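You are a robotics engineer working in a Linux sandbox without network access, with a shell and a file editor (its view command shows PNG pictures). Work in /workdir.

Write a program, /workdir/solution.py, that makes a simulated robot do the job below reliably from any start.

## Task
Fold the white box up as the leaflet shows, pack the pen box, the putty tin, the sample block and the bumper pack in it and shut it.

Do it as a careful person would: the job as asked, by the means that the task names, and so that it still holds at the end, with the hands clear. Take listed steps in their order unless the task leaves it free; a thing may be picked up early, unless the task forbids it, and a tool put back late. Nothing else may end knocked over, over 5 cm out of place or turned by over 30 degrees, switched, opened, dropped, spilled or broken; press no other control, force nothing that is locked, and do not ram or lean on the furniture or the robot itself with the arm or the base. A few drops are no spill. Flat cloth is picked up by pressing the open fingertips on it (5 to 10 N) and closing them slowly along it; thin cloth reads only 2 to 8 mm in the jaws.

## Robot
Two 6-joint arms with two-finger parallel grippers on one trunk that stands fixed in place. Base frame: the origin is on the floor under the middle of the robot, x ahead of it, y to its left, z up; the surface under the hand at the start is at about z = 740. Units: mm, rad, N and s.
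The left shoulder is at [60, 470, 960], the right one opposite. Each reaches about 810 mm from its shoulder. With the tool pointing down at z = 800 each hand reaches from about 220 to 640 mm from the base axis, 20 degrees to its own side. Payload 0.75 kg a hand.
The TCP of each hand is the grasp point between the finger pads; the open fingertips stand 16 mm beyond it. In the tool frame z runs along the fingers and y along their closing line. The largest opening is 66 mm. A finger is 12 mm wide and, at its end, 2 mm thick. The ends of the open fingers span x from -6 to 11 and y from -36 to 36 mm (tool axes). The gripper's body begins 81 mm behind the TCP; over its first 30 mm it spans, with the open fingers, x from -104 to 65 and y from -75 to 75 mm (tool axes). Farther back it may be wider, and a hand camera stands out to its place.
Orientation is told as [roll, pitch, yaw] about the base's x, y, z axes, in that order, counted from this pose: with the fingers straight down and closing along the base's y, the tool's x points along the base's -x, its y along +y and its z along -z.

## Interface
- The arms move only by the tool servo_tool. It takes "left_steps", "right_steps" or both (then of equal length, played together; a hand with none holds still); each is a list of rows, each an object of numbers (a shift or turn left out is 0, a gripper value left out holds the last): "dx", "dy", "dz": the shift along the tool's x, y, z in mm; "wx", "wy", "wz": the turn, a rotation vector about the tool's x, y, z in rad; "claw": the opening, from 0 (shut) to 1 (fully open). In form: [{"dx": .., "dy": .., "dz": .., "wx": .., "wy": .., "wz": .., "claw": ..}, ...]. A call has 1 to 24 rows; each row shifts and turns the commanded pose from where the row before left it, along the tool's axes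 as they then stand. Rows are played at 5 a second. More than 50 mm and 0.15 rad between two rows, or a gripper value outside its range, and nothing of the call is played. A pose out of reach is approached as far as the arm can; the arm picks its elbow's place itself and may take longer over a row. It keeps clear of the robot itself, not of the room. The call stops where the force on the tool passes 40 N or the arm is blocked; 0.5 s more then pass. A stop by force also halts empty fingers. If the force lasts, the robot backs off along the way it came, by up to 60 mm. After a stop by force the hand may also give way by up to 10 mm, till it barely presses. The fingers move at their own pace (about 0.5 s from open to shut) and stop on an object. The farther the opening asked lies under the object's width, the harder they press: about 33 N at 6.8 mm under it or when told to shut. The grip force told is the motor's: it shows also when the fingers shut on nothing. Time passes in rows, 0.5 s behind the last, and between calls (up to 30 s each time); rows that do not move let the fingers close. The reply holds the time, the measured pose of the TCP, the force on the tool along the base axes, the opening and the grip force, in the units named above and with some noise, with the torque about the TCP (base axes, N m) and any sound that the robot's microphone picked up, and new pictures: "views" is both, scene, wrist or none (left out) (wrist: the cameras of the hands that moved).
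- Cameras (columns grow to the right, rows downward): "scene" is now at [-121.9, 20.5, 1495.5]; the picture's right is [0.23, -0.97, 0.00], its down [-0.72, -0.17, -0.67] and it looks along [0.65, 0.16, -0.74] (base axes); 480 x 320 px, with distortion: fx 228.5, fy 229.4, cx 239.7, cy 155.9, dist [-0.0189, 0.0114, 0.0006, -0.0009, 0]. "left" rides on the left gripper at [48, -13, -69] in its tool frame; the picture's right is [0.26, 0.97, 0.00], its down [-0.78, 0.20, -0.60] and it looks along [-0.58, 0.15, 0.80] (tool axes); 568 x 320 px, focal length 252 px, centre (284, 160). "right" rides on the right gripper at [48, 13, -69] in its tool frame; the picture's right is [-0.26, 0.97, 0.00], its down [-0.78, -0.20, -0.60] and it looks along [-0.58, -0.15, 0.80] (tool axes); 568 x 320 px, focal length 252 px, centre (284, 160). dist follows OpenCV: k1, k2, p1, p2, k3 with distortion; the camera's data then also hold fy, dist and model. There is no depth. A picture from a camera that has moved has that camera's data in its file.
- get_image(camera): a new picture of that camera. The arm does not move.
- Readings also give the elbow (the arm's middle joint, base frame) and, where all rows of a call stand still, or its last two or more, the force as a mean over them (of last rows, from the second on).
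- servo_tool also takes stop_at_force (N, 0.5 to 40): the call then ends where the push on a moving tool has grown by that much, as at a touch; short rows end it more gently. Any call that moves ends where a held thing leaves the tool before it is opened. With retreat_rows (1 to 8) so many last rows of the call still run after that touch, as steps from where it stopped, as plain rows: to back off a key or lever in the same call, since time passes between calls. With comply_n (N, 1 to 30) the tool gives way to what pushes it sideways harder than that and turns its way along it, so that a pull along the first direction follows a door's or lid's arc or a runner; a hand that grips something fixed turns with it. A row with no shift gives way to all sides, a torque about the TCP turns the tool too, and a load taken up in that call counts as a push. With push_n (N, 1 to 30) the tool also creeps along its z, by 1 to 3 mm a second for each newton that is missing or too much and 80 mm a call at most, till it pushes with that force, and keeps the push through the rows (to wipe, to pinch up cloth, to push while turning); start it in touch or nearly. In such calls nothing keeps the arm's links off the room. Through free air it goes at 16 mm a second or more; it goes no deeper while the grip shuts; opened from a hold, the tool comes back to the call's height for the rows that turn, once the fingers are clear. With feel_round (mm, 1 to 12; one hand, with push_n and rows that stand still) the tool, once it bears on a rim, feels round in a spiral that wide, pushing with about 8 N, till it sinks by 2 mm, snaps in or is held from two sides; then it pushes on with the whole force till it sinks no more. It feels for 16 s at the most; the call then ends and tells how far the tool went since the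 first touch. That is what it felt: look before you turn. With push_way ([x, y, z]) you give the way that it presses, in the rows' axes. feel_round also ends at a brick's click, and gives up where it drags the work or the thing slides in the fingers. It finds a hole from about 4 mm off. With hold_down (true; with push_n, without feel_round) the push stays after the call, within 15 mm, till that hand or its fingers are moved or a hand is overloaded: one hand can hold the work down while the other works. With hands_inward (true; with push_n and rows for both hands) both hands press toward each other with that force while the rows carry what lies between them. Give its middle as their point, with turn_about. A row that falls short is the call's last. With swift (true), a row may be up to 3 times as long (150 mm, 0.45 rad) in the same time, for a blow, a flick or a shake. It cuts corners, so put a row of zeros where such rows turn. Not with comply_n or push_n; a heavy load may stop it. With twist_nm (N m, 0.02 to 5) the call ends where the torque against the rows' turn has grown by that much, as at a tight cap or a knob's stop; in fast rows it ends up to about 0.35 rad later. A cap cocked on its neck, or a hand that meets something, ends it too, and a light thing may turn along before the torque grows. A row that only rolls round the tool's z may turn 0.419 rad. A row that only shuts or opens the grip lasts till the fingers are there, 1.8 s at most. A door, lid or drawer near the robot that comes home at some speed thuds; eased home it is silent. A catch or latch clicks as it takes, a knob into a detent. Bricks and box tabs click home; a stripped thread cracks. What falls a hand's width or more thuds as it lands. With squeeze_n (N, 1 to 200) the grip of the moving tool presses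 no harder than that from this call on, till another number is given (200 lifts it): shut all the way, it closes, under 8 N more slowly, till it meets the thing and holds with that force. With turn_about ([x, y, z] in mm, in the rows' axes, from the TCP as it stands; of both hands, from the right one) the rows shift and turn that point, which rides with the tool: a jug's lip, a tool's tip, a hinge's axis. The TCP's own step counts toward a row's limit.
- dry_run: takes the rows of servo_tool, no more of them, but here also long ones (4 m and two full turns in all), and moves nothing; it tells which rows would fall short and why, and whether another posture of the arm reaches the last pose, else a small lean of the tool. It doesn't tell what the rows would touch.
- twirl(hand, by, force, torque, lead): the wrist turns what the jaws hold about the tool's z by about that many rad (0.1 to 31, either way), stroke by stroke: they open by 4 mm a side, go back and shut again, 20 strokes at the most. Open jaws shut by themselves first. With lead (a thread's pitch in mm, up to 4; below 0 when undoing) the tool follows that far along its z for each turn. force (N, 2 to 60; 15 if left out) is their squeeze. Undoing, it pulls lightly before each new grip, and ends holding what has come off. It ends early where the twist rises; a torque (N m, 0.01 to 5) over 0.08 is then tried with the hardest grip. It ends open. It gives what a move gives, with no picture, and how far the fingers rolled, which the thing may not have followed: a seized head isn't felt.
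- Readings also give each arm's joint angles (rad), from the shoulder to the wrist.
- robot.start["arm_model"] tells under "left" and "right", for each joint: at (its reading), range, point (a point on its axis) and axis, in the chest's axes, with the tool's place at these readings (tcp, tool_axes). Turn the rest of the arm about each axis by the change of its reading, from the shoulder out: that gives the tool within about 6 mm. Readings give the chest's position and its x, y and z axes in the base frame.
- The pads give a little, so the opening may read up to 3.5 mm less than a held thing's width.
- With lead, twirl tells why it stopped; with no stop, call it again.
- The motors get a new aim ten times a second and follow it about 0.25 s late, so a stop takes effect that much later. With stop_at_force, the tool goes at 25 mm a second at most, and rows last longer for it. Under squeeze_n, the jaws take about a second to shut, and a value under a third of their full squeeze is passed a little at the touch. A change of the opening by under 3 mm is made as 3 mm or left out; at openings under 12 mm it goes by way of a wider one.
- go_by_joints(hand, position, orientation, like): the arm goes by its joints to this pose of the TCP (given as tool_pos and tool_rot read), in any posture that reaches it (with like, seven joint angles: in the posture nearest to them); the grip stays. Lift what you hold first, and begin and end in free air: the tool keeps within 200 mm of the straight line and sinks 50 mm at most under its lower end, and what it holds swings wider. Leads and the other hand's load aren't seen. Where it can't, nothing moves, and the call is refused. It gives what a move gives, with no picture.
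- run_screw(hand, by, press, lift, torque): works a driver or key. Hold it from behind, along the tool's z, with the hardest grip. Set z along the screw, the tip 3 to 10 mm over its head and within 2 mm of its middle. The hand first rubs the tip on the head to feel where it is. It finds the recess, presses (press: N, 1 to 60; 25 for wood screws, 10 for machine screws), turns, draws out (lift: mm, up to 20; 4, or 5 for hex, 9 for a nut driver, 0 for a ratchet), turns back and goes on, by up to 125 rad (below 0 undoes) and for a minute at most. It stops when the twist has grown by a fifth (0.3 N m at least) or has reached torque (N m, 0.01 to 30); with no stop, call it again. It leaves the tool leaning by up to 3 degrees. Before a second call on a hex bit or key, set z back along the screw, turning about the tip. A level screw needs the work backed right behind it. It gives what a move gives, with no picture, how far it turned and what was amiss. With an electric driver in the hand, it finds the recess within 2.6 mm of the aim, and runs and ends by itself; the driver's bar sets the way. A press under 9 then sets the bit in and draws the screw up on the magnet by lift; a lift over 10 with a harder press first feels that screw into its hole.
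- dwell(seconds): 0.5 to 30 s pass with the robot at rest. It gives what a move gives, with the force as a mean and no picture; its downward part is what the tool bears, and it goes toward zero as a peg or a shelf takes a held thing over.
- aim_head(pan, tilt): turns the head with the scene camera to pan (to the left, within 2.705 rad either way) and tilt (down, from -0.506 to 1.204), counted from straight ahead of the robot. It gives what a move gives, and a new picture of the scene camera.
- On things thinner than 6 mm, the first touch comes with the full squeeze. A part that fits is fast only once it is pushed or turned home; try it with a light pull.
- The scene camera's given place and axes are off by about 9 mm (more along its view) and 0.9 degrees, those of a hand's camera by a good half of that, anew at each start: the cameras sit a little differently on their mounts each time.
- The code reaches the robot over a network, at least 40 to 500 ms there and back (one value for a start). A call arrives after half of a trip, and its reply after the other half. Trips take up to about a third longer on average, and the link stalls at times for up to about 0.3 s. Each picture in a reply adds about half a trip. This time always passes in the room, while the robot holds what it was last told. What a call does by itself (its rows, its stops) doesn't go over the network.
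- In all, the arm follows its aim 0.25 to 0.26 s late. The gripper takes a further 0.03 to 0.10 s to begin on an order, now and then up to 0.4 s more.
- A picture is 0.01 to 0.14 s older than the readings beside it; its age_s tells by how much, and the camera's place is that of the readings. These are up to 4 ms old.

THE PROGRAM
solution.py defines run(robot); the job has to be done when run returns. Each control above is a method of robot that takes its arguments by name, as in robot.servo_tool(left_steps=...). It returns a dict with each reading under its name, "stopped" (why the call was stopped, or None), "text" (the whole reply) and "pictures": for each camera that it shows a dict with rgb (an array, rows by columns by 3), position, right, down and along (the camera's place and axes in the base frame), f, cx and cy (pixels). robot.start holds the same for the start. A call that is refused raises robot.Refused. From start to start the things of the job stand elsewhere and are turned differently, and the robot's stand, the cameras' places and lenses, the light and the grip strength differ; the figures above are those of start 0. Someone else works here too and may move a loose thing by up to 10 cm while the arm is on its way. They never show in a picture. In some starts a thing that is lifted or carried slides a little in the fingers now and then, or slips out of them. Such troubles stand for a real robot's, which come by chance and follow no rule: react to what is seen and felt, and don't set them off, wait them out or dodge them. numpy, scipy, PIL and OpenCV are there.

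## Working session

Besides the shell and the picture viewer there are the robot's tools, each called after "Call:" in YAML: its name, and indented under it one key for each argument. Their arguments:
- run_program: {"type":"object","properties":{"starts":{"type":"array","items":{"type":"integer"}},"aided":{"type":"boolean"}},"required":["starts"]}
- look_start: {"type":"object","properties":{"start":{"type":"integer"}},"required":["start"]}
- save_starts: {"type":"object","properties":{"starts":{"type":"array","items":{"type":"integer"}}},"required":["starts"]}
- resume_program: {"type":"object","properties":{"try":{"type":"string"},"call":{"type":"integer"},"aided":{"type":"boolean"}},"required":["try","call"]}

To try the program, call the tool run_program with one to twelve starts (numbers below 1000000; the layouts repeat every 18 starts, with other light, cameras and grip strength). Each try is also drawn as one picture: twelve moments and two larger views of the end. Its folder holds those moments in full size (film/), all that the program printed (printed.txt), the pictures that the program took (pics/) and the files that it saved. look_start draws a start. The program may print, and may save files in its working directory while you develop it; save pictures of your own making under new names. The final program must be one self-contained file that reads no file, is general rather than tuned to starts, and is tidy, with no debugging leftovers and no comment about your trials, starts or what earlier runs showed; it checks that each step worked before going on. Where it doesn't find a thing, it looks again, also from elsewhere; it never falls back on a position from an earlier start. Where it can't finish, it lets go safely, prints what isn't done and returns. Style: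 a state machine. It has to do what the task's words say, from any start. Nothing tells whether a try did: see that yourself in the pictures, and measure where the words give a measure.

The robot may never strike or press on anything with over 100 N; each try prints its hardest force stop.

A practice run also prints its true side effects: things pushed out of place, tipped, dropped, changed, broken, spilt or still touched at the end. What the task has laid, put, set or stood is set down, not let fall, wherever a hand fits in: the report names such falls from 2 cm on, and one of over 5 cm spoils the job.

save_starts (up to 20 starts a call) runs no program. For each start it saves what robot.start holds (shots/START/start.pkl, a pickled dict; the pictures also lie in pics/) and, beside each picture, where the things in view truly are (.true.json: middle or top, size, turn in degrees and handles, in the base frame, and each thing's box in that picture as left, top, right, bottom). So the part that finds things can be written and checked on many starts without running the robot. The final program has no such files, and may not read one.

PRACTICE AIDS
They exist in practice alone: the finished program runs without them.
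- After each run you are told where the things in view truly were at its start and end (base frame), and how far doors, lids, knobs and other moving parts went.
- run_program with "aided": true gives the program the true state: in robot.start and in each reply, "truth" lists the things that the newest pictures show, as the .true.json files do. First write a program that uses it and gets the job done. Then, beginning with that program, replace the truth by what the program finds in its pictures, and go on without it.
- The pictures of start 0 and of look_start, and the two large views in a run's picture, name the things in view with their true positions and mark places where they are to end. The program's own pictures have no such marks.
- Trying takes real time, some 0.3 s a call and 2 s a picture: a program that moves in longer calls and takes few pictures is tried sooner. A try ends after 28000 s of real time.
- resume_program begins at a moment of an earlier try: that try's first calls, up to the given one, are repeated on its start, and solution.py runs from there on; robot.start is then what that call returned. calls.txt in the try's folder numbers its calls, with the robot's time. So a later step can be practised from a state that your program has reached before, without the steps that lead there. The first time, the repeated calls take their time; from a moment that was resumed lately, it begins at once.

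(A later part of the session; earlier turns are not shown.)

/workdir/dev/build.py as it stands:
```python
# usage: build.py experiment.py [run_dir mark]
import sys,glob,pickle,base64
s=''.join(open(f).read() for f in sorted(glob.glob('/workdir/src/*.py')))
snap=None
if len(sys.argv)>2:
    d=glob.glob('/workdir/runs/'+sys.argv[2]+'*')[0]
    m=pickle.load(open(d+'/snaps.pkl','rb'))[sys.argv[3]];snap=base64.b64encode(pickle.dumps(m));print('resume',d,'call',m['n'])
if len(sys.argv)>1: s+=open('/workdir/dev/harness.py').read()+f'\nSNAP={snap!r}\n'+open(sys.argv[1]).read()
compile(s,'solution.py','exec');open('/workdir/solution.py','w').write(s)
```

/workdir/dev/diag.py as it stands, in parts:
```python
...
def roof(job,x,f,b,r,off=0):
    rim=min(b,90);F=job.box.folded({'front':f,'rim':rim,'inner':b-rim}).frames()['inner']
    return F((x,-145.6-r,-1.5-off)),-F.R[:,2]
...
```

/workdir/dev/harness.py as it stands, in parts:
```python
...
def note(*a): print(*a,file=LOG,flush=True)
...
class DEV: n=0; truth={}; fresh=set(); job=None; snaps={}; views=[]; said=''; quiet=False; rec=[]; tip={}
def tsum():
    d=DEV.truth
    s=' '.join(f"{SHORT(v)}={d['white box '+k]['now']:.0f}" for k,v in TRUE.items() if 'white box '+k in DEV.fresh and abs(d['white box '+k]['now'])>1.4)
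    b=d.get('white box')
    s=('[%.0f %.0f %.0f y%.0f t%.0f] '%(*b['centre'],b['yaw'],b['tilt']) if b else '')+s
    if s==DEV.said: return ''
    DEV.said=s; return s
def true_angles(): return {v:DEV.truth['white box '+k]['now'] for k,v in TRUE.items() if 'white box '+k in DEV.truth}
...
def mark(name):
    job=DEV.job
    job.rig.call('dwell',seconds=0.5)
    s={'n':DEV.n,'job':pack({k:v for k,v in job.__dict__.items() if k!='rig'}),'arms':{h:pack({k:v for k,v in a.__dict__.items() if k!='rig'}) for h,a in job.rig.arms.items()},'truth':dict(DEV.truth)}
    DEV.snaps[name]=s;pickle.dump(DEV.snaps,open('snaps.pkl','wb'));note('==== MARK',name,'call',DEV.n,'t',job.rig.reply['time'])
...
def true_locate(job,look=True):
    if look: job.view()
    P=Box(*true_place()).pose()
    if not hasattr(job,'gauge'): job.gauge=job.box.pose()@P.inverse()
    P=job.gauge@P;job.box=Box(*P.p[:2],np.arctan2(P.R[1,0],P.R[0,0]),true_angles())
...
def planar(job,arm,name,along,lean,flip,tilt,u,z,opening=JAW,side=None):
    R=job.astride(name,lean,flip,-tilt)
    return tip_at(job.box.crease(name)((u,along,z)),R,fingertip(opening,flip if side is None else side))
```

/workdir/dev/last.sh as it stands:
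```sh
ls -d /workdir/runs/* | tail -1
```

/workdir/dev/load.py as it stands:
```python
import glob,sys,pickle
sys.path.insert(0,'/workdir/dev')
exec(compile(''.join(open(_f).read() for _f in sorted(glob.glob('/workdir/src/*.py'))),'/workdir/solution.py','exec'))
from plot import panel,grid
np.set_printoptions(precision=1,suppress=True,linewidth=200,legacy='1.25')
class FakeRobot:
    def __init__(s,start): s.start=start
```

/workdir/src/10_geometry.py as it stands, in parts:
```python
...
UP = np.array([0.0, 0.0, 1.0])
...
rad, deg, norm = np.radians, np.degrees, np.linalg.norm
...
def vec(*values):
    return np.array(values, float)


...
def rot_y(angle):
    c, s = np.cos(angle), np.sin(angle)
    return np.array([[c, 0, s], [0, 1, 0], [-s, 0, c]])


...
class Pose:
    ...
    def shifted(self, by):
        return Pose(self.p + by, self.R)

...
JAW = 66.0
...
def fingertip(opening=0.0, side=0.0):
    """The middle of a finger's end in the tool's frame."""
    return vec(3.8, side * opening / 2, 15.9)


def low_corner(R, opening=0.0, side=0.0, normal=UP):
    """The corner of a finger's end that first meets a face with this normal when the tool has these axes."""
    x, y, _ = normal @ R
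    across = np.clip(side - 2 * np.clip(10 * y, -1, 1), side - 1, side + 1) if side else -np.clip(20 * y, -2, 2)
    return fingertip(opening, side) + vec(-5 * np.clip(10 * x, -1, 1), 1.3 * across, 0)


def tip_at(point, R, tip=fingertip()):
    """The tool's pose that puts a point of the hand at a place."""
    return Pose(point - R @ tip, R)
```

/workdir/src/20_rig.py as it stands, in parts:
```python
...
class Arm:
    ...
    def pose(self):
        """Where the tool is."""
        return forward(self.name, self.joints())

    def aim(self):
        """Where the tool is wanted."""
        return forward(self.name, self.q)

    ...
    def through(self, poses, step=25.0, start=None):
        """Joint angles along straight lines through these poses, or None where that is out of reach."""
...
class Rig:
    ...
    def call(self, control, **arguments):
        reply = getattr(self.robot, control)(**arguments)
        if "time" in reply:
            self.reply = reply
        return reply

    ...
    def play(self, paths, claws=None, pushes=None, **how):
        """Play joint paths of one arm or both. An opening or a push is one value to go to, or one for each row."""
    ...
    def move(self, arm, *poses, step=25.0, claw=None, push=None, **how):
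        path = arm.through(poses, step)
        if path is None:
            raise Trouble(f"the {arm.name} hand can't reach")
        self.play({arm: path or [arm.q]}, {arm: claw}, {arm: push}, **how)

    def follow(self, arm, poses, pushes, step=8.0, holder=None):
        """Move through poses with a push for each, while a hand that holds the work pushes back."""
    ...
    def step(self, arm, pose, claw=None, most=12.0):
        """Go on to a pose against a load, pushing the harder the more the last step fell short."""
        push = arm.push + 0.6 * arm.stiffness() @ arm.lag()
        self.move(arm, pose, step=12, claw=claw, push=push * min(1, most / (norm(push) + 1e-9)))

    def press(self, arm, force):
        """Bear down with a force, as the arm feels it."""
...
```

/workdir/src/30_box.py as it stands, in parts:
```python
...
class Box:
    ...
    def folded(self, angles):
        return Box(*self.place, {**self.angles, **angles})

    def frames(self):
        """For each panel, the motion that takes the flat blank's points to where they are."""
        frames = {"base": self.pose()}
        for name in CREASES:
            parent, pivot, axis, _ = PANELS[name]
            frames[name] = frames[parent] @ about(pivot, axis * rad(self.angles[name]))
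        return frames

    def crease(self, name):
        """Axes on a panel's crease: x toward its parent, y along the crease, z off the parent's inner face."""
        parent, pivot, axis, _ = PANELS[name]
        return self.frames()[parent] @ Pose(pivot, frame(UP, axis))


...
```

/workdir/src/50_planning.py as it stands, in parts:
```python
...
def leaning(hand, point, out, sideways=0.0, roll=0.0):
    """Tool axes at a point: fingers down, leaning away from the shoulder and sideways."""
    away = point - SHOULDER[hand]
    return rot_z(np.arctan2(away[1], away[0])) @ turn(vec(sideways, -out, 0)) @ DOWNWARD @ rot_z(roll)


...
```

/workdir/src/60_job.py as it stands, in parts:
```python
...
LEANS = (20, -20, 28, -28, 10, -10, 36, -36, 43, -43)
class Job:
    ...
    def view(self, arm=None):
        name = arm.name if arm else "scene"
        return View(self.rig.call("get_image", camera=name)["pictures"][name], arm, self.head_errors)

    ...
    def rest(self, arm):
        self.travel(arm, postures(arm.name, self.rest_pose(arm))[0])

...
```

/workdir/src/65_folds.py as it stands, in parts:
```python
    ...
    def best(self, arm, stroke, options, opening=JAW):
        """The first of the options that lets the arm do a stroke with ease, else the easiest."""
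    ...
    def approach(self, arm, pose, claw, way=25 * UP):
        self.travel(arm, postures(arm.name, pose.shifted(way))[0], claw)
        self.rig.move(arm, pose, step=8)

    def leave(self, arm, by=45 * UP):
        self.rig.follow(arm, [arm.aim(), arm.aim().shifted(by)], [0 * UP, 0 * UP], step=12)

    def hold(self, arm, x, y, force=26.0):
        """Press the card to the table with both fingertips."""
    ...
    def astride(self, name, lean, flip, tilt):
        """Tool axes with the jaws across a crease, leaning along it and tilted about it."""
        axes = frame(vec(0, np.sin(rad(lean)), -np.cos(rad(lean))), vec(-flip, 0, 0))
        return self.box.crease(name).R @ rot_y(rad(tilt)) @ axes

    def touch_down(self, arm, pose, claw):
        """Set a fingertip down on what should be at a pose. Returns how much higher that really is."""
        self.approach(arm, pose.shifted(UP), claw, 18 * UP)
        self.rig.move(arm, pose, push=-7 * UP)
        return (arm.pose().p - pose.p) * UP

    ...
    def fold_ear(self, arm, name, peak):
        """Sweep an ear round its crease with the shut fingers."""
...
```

Call:
resume_program:
  try: "072_start3"
  call: 191
  aided: true

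```text
start 3: the program ran to its end; ended at 453 s after 12 calls; force stops 0; side effects: kit box front is still touched; kit box inner is still touched; picture: runs/074_start3/film.png
truly, at the start (base frame, mm): white box middle [463.0, -21.0, 741.0], turned 3.0 degrees; pen box middle [423.0, 545.0, 750.0], turned 126.0 degrees; white box inside top [463.0, -20.0, 743.0], turned 3.0 degrees; putty tin middle [298.0, 387.0, 750.0], turned 30.0 degrees; sample block middle [692.0, -318.0, 749.0], turned 151.0 degrees; bumper pack middle [443.0, -331.0, 750.0], turned -142.0 degrees; white box left front ear middle [354.0, -150.0, 741.0], turned to -0.0 degrees (shut 90.0, open 0.0); white box left side middle [347.0, -28.0, 741.0], turned to 0.0 degrees (shut 90.0, open 0.0); white box front wall middle [470.0, -142.0, 741.0], turned to -0.0 degrees (shut 90.0, open 0.0); white box wall top middle [471.0, -170.0, 741.0], turned to -0.0 degrees (shut 90.0, open 0.0); white box inner wall middle [473.0, -198.0, 741.0], turned to 0.0 degrees (shut 90.0, open 0.0); white box left lid wing middle [343.0, 213.0, 741.0], turned to 0.0 degrees (shut 90.0, open 0.0); white box left back ear middle [340.0, 93.0, 741.0], turned to 0.0 degrees (shut 90.0, open 0.0); white box lid middle [449.0, 216.0, 741.0], turned to 0.0 degrees (shut 90.0, open 0.0); white box back wall middle [456.0, 100.0, 741.0], turned to -0.0 degrees (shut 90.0, open 0.0); white box right front ear middle [586.0, -137.0, 741.0], turned to -0.0 degrees (shut 90.0, open 0.0)
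truly, at the end (base frame, mm): white box middle [433.0, -43.0, 743.0], turned -9.0 degrees; white box inside top [433.0, -42.0, 744.0], turned -9.0 degrees; putty tin middle [298.0, 387.0, 750.0], turned 30.0 degrees; sample block middle [692.0, -318.0, 749.0], turned 151.0 degrees; bumper pack middle [443.0, -331.0, 750.0], turned -142.0 degrees; white box inner wall middle [420.0, -121.0, 771.0], turned to 55.3 degrees (shut 90.0, open 0.0); white box wall top middle [418.0, -135.0, 793.0], turned to 96.9 degrees (shut 90.0, open 0.0); white box front wall middle [418.0, -139.0, 769.0], turned to 89.2 degrees (shut 90.0, open 0.0); white box right front ear middle [480.0, -145.0, 769.0], turned to 89.6 degrees (shut 90.0, open 0.0); white box right side middle [523.0, -58.0, 767.0], turned to 90.0 degrees (shut 90.0, open 0.0); white box left side middle [343.0, -28.0, 767.0], turned to 90.0 degrees (shut 90.0, open 0.0); white box back wall middle [453.0, 76.0, 742.0], turned to 0.7 degrees (shut 90.0, open 0.0); white box left back ear middle [362.0, 91.0, 766.0], turned to 0.0 degrees (shut 90.0, open 0.0); white box lid middle [471.0, 191.0, 741.0], turned to 0.1 degrees (shut 90.0, open 0.0); white box right lid wing middle [577.0, 177.0, 742.0], turned to 0.1 degrees (shut 90.0, open 0.0); white box left lid wing middle [367.0, 211.0, 742.0], turned to 0.0 degrees (shut 90.0, open 0.0)
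truly, parts that move: white box left front ear turns from 90 (shut) to 0 (open) degrees: -0 at the start, -0 to 90.4 on the way, 89.6 at the end; white box left side turns from 90 (shut) to 0 (open) degrees: 0 at the start, 0 to 90 on the way, 90 at the end; white box front wall turns from 90 (shut) to 0 (open) degrees: -0 at the start, -0 to 90.5 on the way, 89.2 at the end; white box wall top turns from 90 (shut) to 0 (open) degrees: -0 at the start, -0 to 98.5 on the way, 96.9 at the end; white box inner wall turns from 90 (shut) to 0 (open) degrees: 0 at the start, 0 to 55.4 on the way, 55.3 at the end; white box left lid wing turns from 90 (shut) to 0 (open) degrees: 0 at the start, 0 to 0 on the way, 0 at the end; white box left back ear turns from 90 (shut) to 0 (open) degrees: 0 at the start, 0 to 0 on the way, 0 at the end; white box lid turns from 90 (shut) to 0 (open) degrees: 0 at the start, 0 to 0.1 on the way, 0.1 at the end
```

```bash
cd /workdir && cat $(dev/last.sh)/log.txt
```

```text
192 L12 [ 62.1 -71.6 96.5] e[ 0.1 0.3 -0.2] F[-4 5 1] o0.0 g18   [419 -41 741 y2 t0] s-=88 s+=88 fe-=90 fe+=90 front=90 rim=54
193 L3 [ 61.9 -72.5 78.3] e[-0.1 -0.6 1.7] F[-3 4 4] o0.0 g18   [419 -41 741 y2 t0] s-=88 s+=88 fe-=90 fe+=90 front=90 rim=55
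194 L1 [ 61. -66. 67.9] e[-1. -1.1 -0.4] F[ 4 -5 -3] o0.0 g18   [419 -41 741 y2 t0] s-=88 s+=88 fe-=90 fe+=90 front=90 rim=64 inner=3
195 L2 [ 61. -62.7 59.1] e[-1. -2.4 2.8] F[ 1 -2 2] o0.0 g18   [419 -41 741 y2 t0] s-=88 s+=88 fe-=90 fe+=90 front=90 rim=73 inner=4
196 L1 [ 61.3 -61.3 49.4] e[-0.7 -1.5 4.8] F[-3 3 5] o0.0 g18   [419 -41 741 y2 t0] s-=89 s+=89 fe-=90 fe+=90 front=90 rim=88 inner=7
197 L1 [ 62.8 -63.5 38.8] e[ 0.8 -0.5 4.2] F[-6 7 8] o0.0 g17   [419 -41 741 y2 t0] s-=90 s+=90 fe-=90 fe+=90 front=90 rim=97 inner=18
198 L1 [ 62.2 -68.2 30.9] e[ 0.2 -0.8 2.8] F[-6 6 7] o0.0 g17   [419 -41 741 y2 t0] s-=90 s+=90 fe-=90 fe+=90 front=90 rim=98 inner=34
199 L1 [ 63.1 -72.5 26.2] e[ 1.1 -0.3 2.3] F[-5 7 9] o0.0 g17   [419 -41 741 y2 t0] s-=90 s+=90 fe-=90 fe+=90 front=90 rim=98 inner=48
200 R3 [-29.5 -64.7 7.8] e[0.2 2.9 2.2] F[-1 -2 -2] o66.0 g0   [420 -42 741 y1 t0] s-=90 s+=90 fe-=90 fe+=90 front=90 rim=98 inner=47
201 R8 [-32. -78.6 21.6] e[-2. 5.9 1.6] F[ 3 4 -2] o28.2 g3   [433 -43 743 y-9 t1] s-=90 s+=90 fe-=90 fe+=90 front=90 rim=97 inner=55
202 dwell   [433 -43 743 y-9 t1] s-=90 s+=90 fe-=90 fe+=90 front=89 rim=97 inner=55
==== MARK taken call 202 t 451.4
203 L7 [ 61.1 -70.4 17.2] e[ -0.9 -23.1 -51.7] F[-2 2 1] o0.0 g18 POSTURE[0.8 1.1 0.9 1.1 0.5 0. ] [ 0.8 1. 1.1 1.2 0.5 -0. ] stopped in row 1 (right hand): the held thing left the tool; the commanded pose is no  
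Traceback (most recent call last):
  File "solution.py", line 1095, in run
    try: experiment(job)
         ~~~~~~~~~~^^^^^
  File "solution.py", line 1116, in experiment
    job.leave(L,C.R@(25,0,45))
    ~~~~~~~~~^^^^^^^^^^^^^^^^^
  File "solution.py", line 903, in leave
    self.rig.follow(arm, [arm.aim(), arm.aim().shifted(by)], [0 * UP, 0 * UP], step=12)
    ~~~~~~~~~~~~~~~^^^^^^^^^^^^^^^^^^^^^^^^^^^^^^^^^^^^^^^^^^^^^^^^^^^^^^^^^^^^^^^^^^^^
  File "solution.py", line 344, in follow
    self.play(paths, pushes=pushes)
    ~~~~~~~~~^^^^^^^^^^^^^^^^^^^^^^
  File "solution.py", line 323, in play
    raise Stopped(stopped)
<run_path>.Stopped: stopped in row 1 (right hand): the held thing left the tool; the commanded pose is now the measured one
```

```bash
cd /workdir && cat > dev/e.py <<'EOF'
def experiment(job):
    rig,L,R=job.rig,job.left,job.right;C=job.box.crease('front');inward=C.R[:,0];flip=-1
    B=[48,65,85,105,125,140,152,162]
    F=[job.box.folded({'front':90,'rim':min(b,95),'inner':b-min(b,95)}).frames()['inner'] for b in B]
    pts=[f((60,-152.3-30,-4)) for f in F];Rm=leaning('left',pts[0],*rad((50,-20,-60)));Q=[tip_at(p,Rm) for p in pts]
    DEV.quiet=True;job.approach(L,Q[0],0.0,20*UP)
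    for q,b in zip(Q[1:],B[1:]): DEV.quiet=b<150;rig.step(L,q,most=7)
    DEV.tip['right']=fingertip(0,0)
    def P(o):
        t=np.interp(o,(10,64),(0,6));Rm=job.astride('front',-22,flip,t)
        return tip_at(C((o-1.5,30,1.5)),Rm,low_corner(Rm,o,-flip))
    off=(R.aim().p-P(64).p)*(1,0,1);note(off)
    for O in ([58,52,46,40],[34,28,24,20]):
        rig.play({R:R.through([P(o).shifted(off) for o in O])},{R:np.array(O)/JAW},{R:R.push*UP},squeeze_n=200)
    mark('taken')
    job.leave(L,C.R@(25,0,45))
    for o in (16,13,10,6,0):
        rig.move(R,P(max(o,9.7)).shifted(off),claw=o/JAW,push=-10*UP)
    rig.call('dwell',seconds=1)
    mark('squeezed')
    rig.move(R,push=0*UP);rig.play({R:[R.q]*3},{R:0.5});job.leave(R,60*UP);job.view();job.view(L);job.view(R)
    mark('front')
EOF
python3 dev/build.py dev/e.py 072 both
```

```text
resume /workdir/runs/072_start3 call 191
```

Call:
resume_program:
  try: "072_start3"
  call: 191
  aided: true

```text
start 3: the program ran to its end; ended at 473 s after 27 calls; force stops 0; side effects: none; picture: runs/075_start3/film.png
truly, at the start (base frame, mm): white box middle [463.0, -21.0, 741.0], turned 3.0 degrees; pen box middle [423.0, 545.0, 750.0], turned 126.0 degrees; white box inside top [463.0, -20.0, 743.0], turned 3.0 degrees; putty tin middle [298.0, 387.0, 750.0], turned 30.0 degrees; sample block middle [692.0, -318.0, 749.0], turned 151.0 degrees; bumper pack middle [443.0, -331.0, 750.0], turned -142.0 degrees; white box left front ear middle [354.0, -150.0, 741.0], turned to -0.0 degrees (shut 90.0, open 0.0); white box left side middle [347.0, -28.0, 741.0], turned to 0.0 degrees (shut 90.0, open 0.0); white box front wall middle [470.0, -142.0, 741.0], turned to -0.0 degrees (shut 90.0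, open 0.0); white box wall top middle [471.0, -170.0, 741.0], turned to -0.0 degrees (shut 90.0, open 0.0); white box inner wall middle [473.0, -198.0, 741.0], turned to 0.0 degrees (shut 90.0, open 0.0); white box left lid wing middle [343.0, 213.0, 741.0], turned to 0.0 degrees (shut 90.0, open 0.0); white box left back ear middle [340.0, 93.0, 741.0], turned to 0.0 degrees (shut 90.0, open 0.0); white box lid middle [449.0, 216.0, 741.0], turned to 0.0 degrees (shut 90.0, open 0.0); white box back wall middle [456.0, 100.0, 741.0], turned to -0.0 degrees (shut 90.0, open 0.0); white box right front ear middle [586.0, -137.0, 741.0], turned to -0.0 degrees (shut 90.0, open 0.0)
truly, at the end (base frame, mm): white box middle [423.0, -43.0, 742.0], turned 2.0 degrees; pen box middle [423.0, 545.0, 750.0], turned 126.0 degrees; white box inside top [423.0, -41.0, 743.0], turned 2.0 degrees; putty tin middle [298.0, 387.0, 750.0], turned 30.0 degrees; sample block middle [692.0, -318.0, 749.0], turned 151.0 degrees; bumper pack middle [443.0, -331.0, 750.0], turned -142.0 degrees; white box wall top middle [426.0, -136.0, 791.0], turned to 79.6 degrees (shut 90.0, open 0.0); white box inner wall middle [425.0, -132.0, 768.0], turned to 99.4 degrees (shut 90.0, open 0.0); white box front wall middle [426.0, -140.0, 766.0], turned to 89.5 degrees (shut 90.0, open 0.0); white box right side middle [515.0, -40.0, 766.0], turned to 88.6 degrees (shut 90.0, open 0.0); white box left side middle [331.0, -45.0, 766.0], turned to 88.6 degrees (shut 90.0, open 0.0); white box right back ear middle [511.0, 81.0, 766.0], turned to 0.0 degrees (shut 90.0, open 0.0); white box back wall middle [419.0, 78.0, 742.0], turned to -0.1 degrees (shut 90.0, open 0.0); white box left back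 ear middle [327.0, 75.0, 766.0], turned to 0.0 degrees (shut 90.0, open 0.0); white box lid middle [416.0, 194.0, 741.0], turned to 0.0 degrees (shut 90.0, open 0.0); white box right lid wing middle [522.0, 201.0, 742.0], turned to 0.1 degrees (shut 90.0, open 0.0)
truly, parts that move: white box left front ear turns from 90 (shut) to 0 (open) degrees: -0 at the start, -0 to 90.4 on the way, 89.7 at the end; white box left side turns from 90 (shut) to 0 (open) degrees: 0 at the start, 0 to 90 on the way, 88.6 at the end; white box front wall turns from 90 (shut) to 0 (open) degrees: -0 at the start, -0 to 90.5 on the way, 89.5 at the end; white box wall top turns from 90 (shut) to 0 (open) degrees: -0 at the start, -0 to 98.5 on the way, 79.6 at the end; white box inner wall turns from 90 (shut) to 0 (open) degrees: 0 at the start, 0 to 108.9 on the way, 99.4 at the end; white box left lid wing turns from 90 (shut) to 0 (open) degrees: 0 at the start, 0 to 0 on the way, 0 at the end; white box left back ear turns from 90 (shut) to 0 (open) degrees: 0 at the start, 0 to 0 on the way, 0 at the end; white box lid turns from 90 (shut) to 0 (open) degrees: 0 at the start, 0 to 0 on the way, 0 at the end
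```

```bash
cd /workdir && cat $(dev/last.sh)/log.txt
```

```text
199 L1 [ 62.6 -72.2 25.3] e[2.6 0. 1.4] F[-4 7 8] o0.0 g17   [419 -41 741 y2 t0] s-=90 s+=90 fe-=90 fe+=90 front=90 rim=98 inner=47
200 L1 [ 63.3 -73.6 20.8] e[ 3.3 3.2 -0.4] F[-4 7 7] o0.0 g17   [419 -41 741 y2 t0] s-=90 s+=90 fe-=90 fe+=90 front=90 rim=98 inner=55
[-4.3  0.  -1.4]
201 R4 [-31.7 -75.7 4.1] e[-2. 4.6 0.9] F[ 4 7 13] o41.2 g3   [420 -41 741 y1 t0] s-=90 s+=90 fe-=90 fe+=90 front=90 rim=98 inner=56
202 R4 [-32.6 -84. 3.3] e[-2.9 5.6 1.1] F[ 3 7 15] o25.0 g22   [419 -42 741 y1 t0] s-=89 s+=89 fe-=90 fe+=90 front=89 rim=92 inner=69
203 dwell   [419 -42 741 y1 t0] s-=89 s+=89 fe-=90 fe+=90 front=89 rim=89 inner=74
==== MARK taken call 203 t 452.0
204 L6 [ 59.7 -51.9 66. ] e[-0.3 -0.2 -0.2] F[ 5 -5 -2] o0.0 g18   [419 -42 741 y1 t0] s-=89 s+=89 fe-=90 fe+=90 front=89 rim=88 inner=75
205 R2 [-32.6 -86.8 3.2] e[-2.9 4.6 1.1] F[-2 1 4] o19.9 g13   [419 -42 741 y1 t0] s-=88 s+=88 fe-=90 fe+=90 front=89 rim=80 inner=87
206 R1 [-32.7 -89.1 3.2] e[-3. 3.7 1.3] F[1 4 5] o16.4 g14   [418 -42 741 y1 t0] s-=88 s+=88 fe-=90 fe+=90 front=89 rim=74 inner=97
207 R1 [-32.6 -91.2 3.9] e[-2.9 2.9 1.9] F[2 4 5] o11.3 g6   [418 -42 741 y1 t0] s-=88 s+=88 fe-=90 fe+=90 front=90 rim=70 inner=107
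208 R1 [-32.6 -91. 3.9] e[-2.9 3.3 1.9] F[0 2 8] o10.0 g15   [418 -42 741 y1 t0] s-=88 s+=88 fe-=90 fe+=90 front=90 rim=70 inner=109
209 R1 [-32.5 -92.4 3.4] e[-2.8 1.9 1.4] F[0 3 8] o8.5 g22   [418 -42 742 y1 t0] s-=88 s+=88 fe-=90 fe+=90 front=90 rim=74 inner=106
==== MARK squeezed call 211 t 464.4
212 R2 [-28.7 -92.4 5.4] e[1. 1.9 3.4] F[-2 0 -1] o8.5 g23   [422 -42 743 y2 t0] s-=88 s+=88 fe-=90 fe+=90 front=90 rim=74 inner=106
213 R3 [-27.7 -92.7 5.6] e[2. 1.6 3.7] F[ 0 0 -1] o33.5 g0   [423 -43 742 y2 t0] s-=89 s+=89 fe-=90 fe+=90 front=90 rim=79 inner=100
214 R7 [-29.9 -94.8 61.5] e[-0.2 -0.5 -0.5] F[ 0 0 -2] o33.5 g0   [423 -43 742 y2 t0] s-=89 s+=89 fe-=90 fe+=90 front=90 rim=80 inner=99
217 get_image   [423 -43 742 y2 t0] s-=89 s+=89 front=90 rim=80 inner=99
==== MARK front call 218 t 472.5
```

```bash
cd /workdir && cp dev/e.py dev/roof.py
cat > dev/e.py <<'EOF'
def experiment(job):
    rig,L,R=job.rig,job.left,job.right;flip=-1
    job.rest(L);true_locate(job);C=job.box.crease('front')
    Rm=job.astride('front',-10,flip,0);P=tip_at(C((6,0,52)),Rm,low_corner(Rm))
    rig.move(R,P.shifted(15*UP),claw=0.0);rig.move(R,P.shifted(2*UP),step=8)
    for f in (6,12,18,24,30): rig.move(R,P,push=-f*UP);note(rig.reply['text'][-150:].split('\n')[-1],true_angles()['rim'])
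    job.leave(R,40*UP);job.view(R)
    note(list(rig.reply.keys()))
    mark('front')
EOF
python3 dev/build.py dev/e.py 075 front
```

```text
resume /workdir/runs/075_start3 call 218
```

Call:
resume_program:
  try: "075_start3"
  call: 218
  aided: true

```text
start 3: the program ran to its end; ended at 491 s after 12 calls; force stops 0; side effects: none; picture: runs/076_start3/film.png
truly, at the start (base frame, mm): white box middle [463.0, -21.0, 741.0], turned 3.0 degrees; pen box middle [423.0, 545.0, 750.0], turned 126.0 degrees; white box inside top [463.0, -20.0, 743.0], turned 3.0 degrees; putty tin middle [298.0, 387.0, 750.0], turned 30.0 degrees; sample block middle [692.0, -318.0, 749.0], turned 151.0 degrees; bumper pack middle [443.0, -331.0, 750.0], turned -142.0 degrees; white box left front ear middle [354.0, -150.0, 741.0], turned to -0.0 degrees (shut 90.0, open 0.0); white box left side middle [347.0, -28.0, 741.0], turned to 0.0 degrees (shut 90.0, open 0.0); white box front wall middle [470.0, -142.0, 741.0], turned to -0.0 degrees (shut 90.0, open 0.0); white box wall top middle [471.0, -170.0, 741.0], turned to -0.0 degrees (shut 90.0, open 0.0); white box inner wall middle [473.0, -198.0, 741.0], turned to 0.0 degrees (shut 90.0, open 0.0); white box left lid wing middle [343.0, 213.0, 741.0], turned to 0.0 degrees (shut 90.0, open 0.0); white box left back ear middle [340.0, 93.0, 741.0], turned to 0.0 degrees (shut 90.0, open 0.0); white box lid middle [449.0, 216.0, 741.0], turned to 0.0 degrees (shut 90.0, open 0.0); white box back wall middle [456.0, 100.0, 741.0], turned to -0.0 degrees (shut 90.0, open 0.0); white box right front ear middle [586.0, -137.0, 741.0], turned to -0.0 degrees (shut 90.0, open 0.0)
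truly, at the end (base frame, mm): white box middle [423.0, -43.0, 742.0], turned 2.0 degrees; pen box middle [423.0, 545.0, 750.0], turned 126.0 degrees; white box inside top [423.0, -41.0, 743.0], turned 2.0 degrees; putty tin middle [298.0, 387.0, 750.0], turned 30.0 degrees; bumper pack middle [443.0, -331.0, 750.0], turned -142.0 degrees; white box wall top middle [426.0, -136.0, 791.0], turned to 87.3 degrees (shut 90.0, open 0.0); white box inner wall middle [425.0, -133.0, 767.0], turned to 91.9 degrees (shut 90.0, open 0.0); white box front wall middle [426.0, -140.0, 766.0], turned to 89.4 degrees (shut 90.0, open 0.0); white box right front ear middle [488.0, -135.0, 767.0], turned to 89.6 degrees (shut 90.0, open 0.0); white box right side middle [515.0, -40.0, 766.0], turned to 89.0 degrees (shut 90.0, open 0.0); white box left side middle [331.0, -46.0, 766.0], turned to 89.0 degrees (shut 90.0, open 0.0); white box back wall middle [419.0, 78.0, 742.0], turned to -0.2 degrees (shut 90.0, open 0.0); white box right back ear middle [511.0, 80.0, 766.0], turned to 0.0 degrees (shut 90.0, open 0.0); white box left back ear middle [328.0, 75.0, 766.0], turned to 0.0 degrees (shut 90.0, open 0.0); white box lid flap middle [413.0, 306.0, 742.0], turned to 0.0 degrees (shut 90.0, open 0.0); white box lid middle [416.0, 194.0, 741.0], turned to 0.1 degrees (shut 90.0, open 0.0)
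truly, parts that move: white box left front ear turns from 90 (shut) to 0 (open) degrees: -0 at the start, -0 to 90.4 on the way, 89.6 at the end; white box left side turns from 90 (shut) to 0 (open) degrees: 0 at the start, 0 to 90 on the way, 89 at the end; white box front wall turns from 90 (shut) to 0 (open) degrees: -0 at the start, -0 to 90.5 on the way, 89.4 at the end; white box wall top turns from 90 (shut) to 0 (open) degrees: -0 at the start, -0 to 98.5 on the way, 87.3 at the end; white box inner wall turns from 90 (shut) to 0 (open) degrees: 0 at the start, 0 to 108.9 on the way, 91.9 at the end; white box left lid wing turns from 90 (shut) to 0 (open) degrees: 0 at the start, 0 to 0 on the way, 0 at the end; white box left back ear turns from 90 (shut) to 0 (open) degrees: 0 at the start, 0 to 0 on the way, 0 at the end; white box lid turns from 90 (shut) to 0 (open) degrees: 0 at the start, 0 to 0.1 on the way, 0.1 at the end
```

```bash
cd /workdir && cat $(dev/last.sh)/log.txt; cd dev; python3 show.py 075 2 1.2
```

```text
219 L23 [-98.2 524.9 242.4] e[-0.5 -0.9 -0.5] F[3 0 1] o0.0 g18   [423 -43 742 y2 t0] s-=89 s+=89 fe-=90 fe+=90 front=90 rim=80 inner=99
221 R3 [ 5.3 -92.1 67.7] e[ 0.3 -1.6 -0.1] F[-3 -2 1] o0.0 g17   
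222 R2 [ 5.1 -91. 55.3] e[ 0.2 -0.5 0.4] F[1 0 2] o0.0 g17   
223 R1 [ 4.5 -91.7 51.7] e[-0.4 -1.2 -1.2] F[-2 0 12] o0.0 g17  ['heard: click, click'] [423 -43 742 y2 t0] s-=89 s+=89 fe-=90 fe+=90 front=90 rim=81 inner=98
heard: click, click 80.7
224 R1 [ 4.5 -91.7 51.7] e[-0.4 -1.2 -1.2] F[ 1 1 14] o0.0 g17   
head pan, tilt: [0.0, 0.852] 80.8
225 R1 [ 4.2 -91.4 51.6] e[-0.8 -0.9 -1.2] F[ 2 2 18] o0.0 g17   
head pan, tilt: [0.0, 0.852] 81.1
226 R1 [ 4.6 -91.2 51.7] e[-0.3 -0.7 -1.2] F[ 3 2 22] o0.0 g17   [423 -43 742 y2 t0] s-=89 s+=89 fe-=90 fe+=90 front=89 rim=83 inner=96
head pan, tilt: [0.0, 0.852] 83.3
227 R1 [ 4.2 -91.5 51.2] e[-0.8 -1. -1.7] F[ 4 6 26] o0.0 g18   [423 -43 742 y2 t0] s-=89 s+=89 fe-=90 fe+=90 front=89 rim=86 inner=93
head pan, tilt: [0.0, 0.852] 85.7
228 R8 [ 4.6 -91.1 92.4] e[-0.4 -0.6 -0.5] F[-1 0 -3] o0.0 g17   [423 -43 742 y2 t0] s-=89 s+=89 fe-=90 fe+=90 front=89 rim=87 inner=92
229 get_image   [423 -43 742 y2 t0] s-=89 s+=89 fe+=90 front=89 rim=87 inner=92
['stopped', 'text', 'time', 'left_tool_pos', 'left_tool_rot', 'left_ft_force', 'left_wrist_torque', 'left_opening', 'left_grasp_force', 'left_joint angles', 'left_elbow', 'right_tool_pos', 'right_tool_rot', 'right_ft_force', 'right_wrist_torque', 'right_opening', 'right_grasp_force', 'right_joint angles', 'right_elbow', "right joints allow a turn about the tool's z of", 'chest position', 'chest axes', 'head pan, tilt', 'truth', 'pictures']
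==== MARK front call 230 t 491.0
```

View /workdir/pics/a.png

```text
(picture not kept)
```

```bash
cd /workdir
cat > dev/e.py <<'EOF'
def pry(job,arm,name,width,along,end,bite,tilt=8):
    rig=job.rig;C=job.box.crease(name);inward=C.R[:,0]
    A=rad(end*np.linspace(0,1,9)**1.5)
    def stroke(lean,flip):
        Rm=job.astride(name,lean,flip,-tilt)
        tips=[vec(-width-8,along,-1.2)]+[rot_y(a)@(-width,along,-1.2) for a in A]
        return [tip_at(C(t),Rm,low_corner(Rm,JAW,flip)) for t in tips]
    opt=job.best(arm,stroke,itertools.product((0,)+LEANS,(1,-1)));P=stroke(*opt);DEV.tip[arm.name]=fingertip(JAW,opt[1])
    higher=job.touch_down(arm,P[0],1.0);P=[p.shifted(higher) for p in P]
    rig.follow(arm,[P[0],P[1],P[1]],[-2*UP,5*inward-2*UP,(bite+2)*inward-3*UP])
    met=arm.pose().p-P[1].p;note('met',met@C.R);P=[p.shifted(met) for p in P]
    rig.follow(arm,P[2:],[C.R@rot_y(a)@(bite,0,np.interp(deg(a),(0,12),(0,170))/width) for a in A[1:]])
    rig.call('dwell',seconds=3)
    rig.follow(arm,[P[-2],P[-3],P[-3].shifted(-18*inward)],[0*UP]*3,step=12)
def sweep(job,arm,name,width,along,start,peak):
    rig=job.rig;C=job.box.crease(name)
    A=np.linspace(start,peak,9)
    def stroke(lean,flip):
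        out=[]
        for a in A:
            t=np.interp(a,(20,90),(45,12));K=rot_y(rad(a))@(-width,along,-1.5)+16*vec(np.sin(rad(t+5)),0,-np.cos(rad(t+5)))
            out.append(planar(job,arm,name,along,lean,flip,t,K[0],max(K[2],2)))
        return [out[0].shifted(-30*C.R[:,0])]+out
    P=stroke(*job.best(arm,stroke,itertools.product((0,)+LEANS,(1,-1))))
    job.approach(arm,P[0],1.0)
    for p in P[1:]: rig.step(arm,p,most=2.5)
    rig.call('dwell',seconds=7)
    rig.follow(arm,[P[-2],P[-3],P[-4],P[-5],P[-6],P[-6].shifted(-25*C.R[:,0]),P[-6].shifted(-25*C.R[:,0]+110*UP)],[0*UP]*7,step=16)
def experiment(job):
    rig,L,R=job.rig,job.left,job.right
    DEV.quiet=True;job.hold(R,0,-25,22);rig.press(R,27);true_locate(job)
    for n in ('back ear-','back ear+'):
        job.fold_ear(L,n,162);true_locate(job);note(tsum())
    mark('ears');DEV.quiet=False
    pry(job,L,'back',272.5,0,32,3.5);true_locate(job);note(DEV.truth['white box lid flap']['centre'])
    mark('pried')
    sweep(job,L,'back',272.5,0,2,98);true_locate(job)
    mark('back')
EOF
python3 dev/build.py dev/e.py 076 front
```

```text
resume /workdir/runs/076_start3 call 230
```

Call:
resume_program:
  try: "076_start3"
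  call: 230
  aided: true

```text
start 3: the program ran to its end; ended at 521 s after 13 calls; force stops 0; side effects: kit box is still touched; picture: runs/077_start3/film.png
truly, at the start (base frame, mm): white box middle [463.0, -21.0, 741.0], turned 3.0 degrees; pen box middle [423.0, 545.0, 750.0], turned 126.0 degrees; white box inside top [463.0, -20.0, 743.0], turned 3.0 degrees; putty tin middle [298.0, 387.0, 750.0], turned 30.0 degrees; sample block middle [692.0, -318.0, 749.0], turned 151.0 degrees; bumper pack middle [443.0, -331.0, 750.0], turned -142.0 degrees; white box left front ear middle [354.0, -150.0, 741.0], turned to -0.0 degrees (shut 90.0, open 0.0); white box left side middle [347.0, -28.0, 741.0], turned to 0.0 degrees (shut 90.0, open 0.0); white box front wall middle [470.0, -142.0, 741.0], turned to -0.0 degrees (shut 90.0, open 0.0); white box wall top middle [471.0, -170.0, 741.0], turned to -0.0 degrees (shut 90.0, open 0.0); white box inner wall middle [473.0, -198.0, 741.0], turned to 0.0 degrees (shut 90.0, open 0.0); white box left lid wing middle [343.0, 213.0, 741.0], turned to 0.0 degrees (shut 90.0, open 0.0); white box left back ear middle [340.0, 93.0, 741.0], turned to 0.0 degrees (shut 90.0, open 0.0); white box lid middle [449.0, 216.0, 741.0], turned to 0.0 degrees (shut 90.0, open 0.0); white box back wall middle [456.0, 100.0, 741.0], turned to -0.0 degrees (shut 90.0, open 0.0); white box right front ear middle [586.0, -137.0, 741.0], turned to -0.0 degrees (shut 90.0, open 0.0)
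truly, at the end (base frame, mm): white box middle [422.0, -43.0, 741.0], turned 2.0 degrees; pen box middle [423.0, 545.0, 750.0], turned 126.0 degrees; white box inside top [422.0, -42.0, 743.0], turned 2.0 degrees; putty tin middle [298.0, 387.0, 750.0], turned 30.0 degrees; sample block middle [692.0, -318.0, 749.0], turned 151.0 degrees; bumper pack middle [443.0, -331.0, 750.0], turned -142.0 degrees; white box inner wall middle [425.0, -133.0, 767.0], turned to 91.9 degrees (shut 90.0, open 0.0); white box left back ear middle [355.0, 42.0, 766.0], turned to 101.5 degrees (shut 90.0, open 0.0); white box front wall middle [425.0, -140.0, 766.0], turned to 89.4 degrees (shut 90.0, open 0.0); white box wall top middle [425.0, -137.0, 791.0], turned to 87.3 degrees (shut 90.0, open 0.0); white box right side middle [514.0, -40.0, 766.0], turned to 89.0 degrees (shut 90.0, open 0.0); white box left side middle [331.0, -46.0, 766.0], turned to 89.0 degrees (shut 90.0, open 0.0); white box back wall middle [419.0, 78.0, 741.0], turned to 0.0 degrees (shut 90.0, open 0.0); white box left lid wing middle [309.0, 194.0, 742.0], turned to 0.0 degrees (shut 90.0, open 0.0); white box lid middle [415.0, 194.0, 742.0], turned to -0.0 degrees (shut 90.0, open 0.0); white box right back ear middle [511.0, 80.0, 766.0], turned to 0.0 degrees (shut 90.0, open 0.0)
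truly, parts that move: white box left front ear turns from 90 (shut) to 0 (open) degrees: -0 at the start, -0 to -0 on the way, -0 at the end; white box left side turns from 90 (shut) to 0 (open) degrees: 0 at the start, 0 to 89 on the way, 89 at the end; white box front wall turns from 90 (shut) to 0 (open) degrees: -0 at the start, -0 to 89.5 on the way, 89.4 at the end; white box wall top turns from 90 (shut) to 0 (open) degrees: -0 at the start, -0 to 87.3 on the way, 87.3 at the end; white box inner wall turns from 90 (shut) to 0 (open) degrees: 0 at the start, 0 to 99.4 on the way, 91.9 at the end; white box left lid wing turns from 90 (shut) to 0 (open) degrees: 0 at the start, 0 to 0 on the way, 0 at the end; white box left back ear turns from 90 (shut) to 0 (open) degrees: 0 at the start, 0 to 172 on the way, 101.5 at the end; white box lid turns from 90 (shut) to 0 (open) degrees: 0 at the start, 0 to 0.1 on the way, -0 at the end
```

```bash
cd /workdir && cat $(dev/last.sh)/log.txt | sed 's/s-=89 s+=89//; s/fe[-+]=90//g; s/front=89 rim=87 inner=92//'
```

```text
best right 1.0 (20, 10)
best left 0.88 (20, 15, 0)
[422 -43 741 y2 t0]  
Traceback (most recent call last):
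  File "solution.py", line 1095, in run
    try: experiment(job)
         ~~~~~~~~~~^^^^^
  File "solution.py", line 1135, in experiment
    job.fold_ear(L,n,162);true_locate(job);note(tsum())
    ~~~~~~~~~~~~^^^^^^^^^
  File "solution.py", line 988, in fold_ear
    poses = stroke(*self.best(arm, stroke, options, 0.0))
                    ~~~~~~~~~^^^^^^^^^^^^^^^^^^^^^^^^^^^
  File "solution.py", line 894, in best
    raise Trouble(f"the {arm.name} hand has no room")
<run_path>.Trouble: the left hand has no room
```

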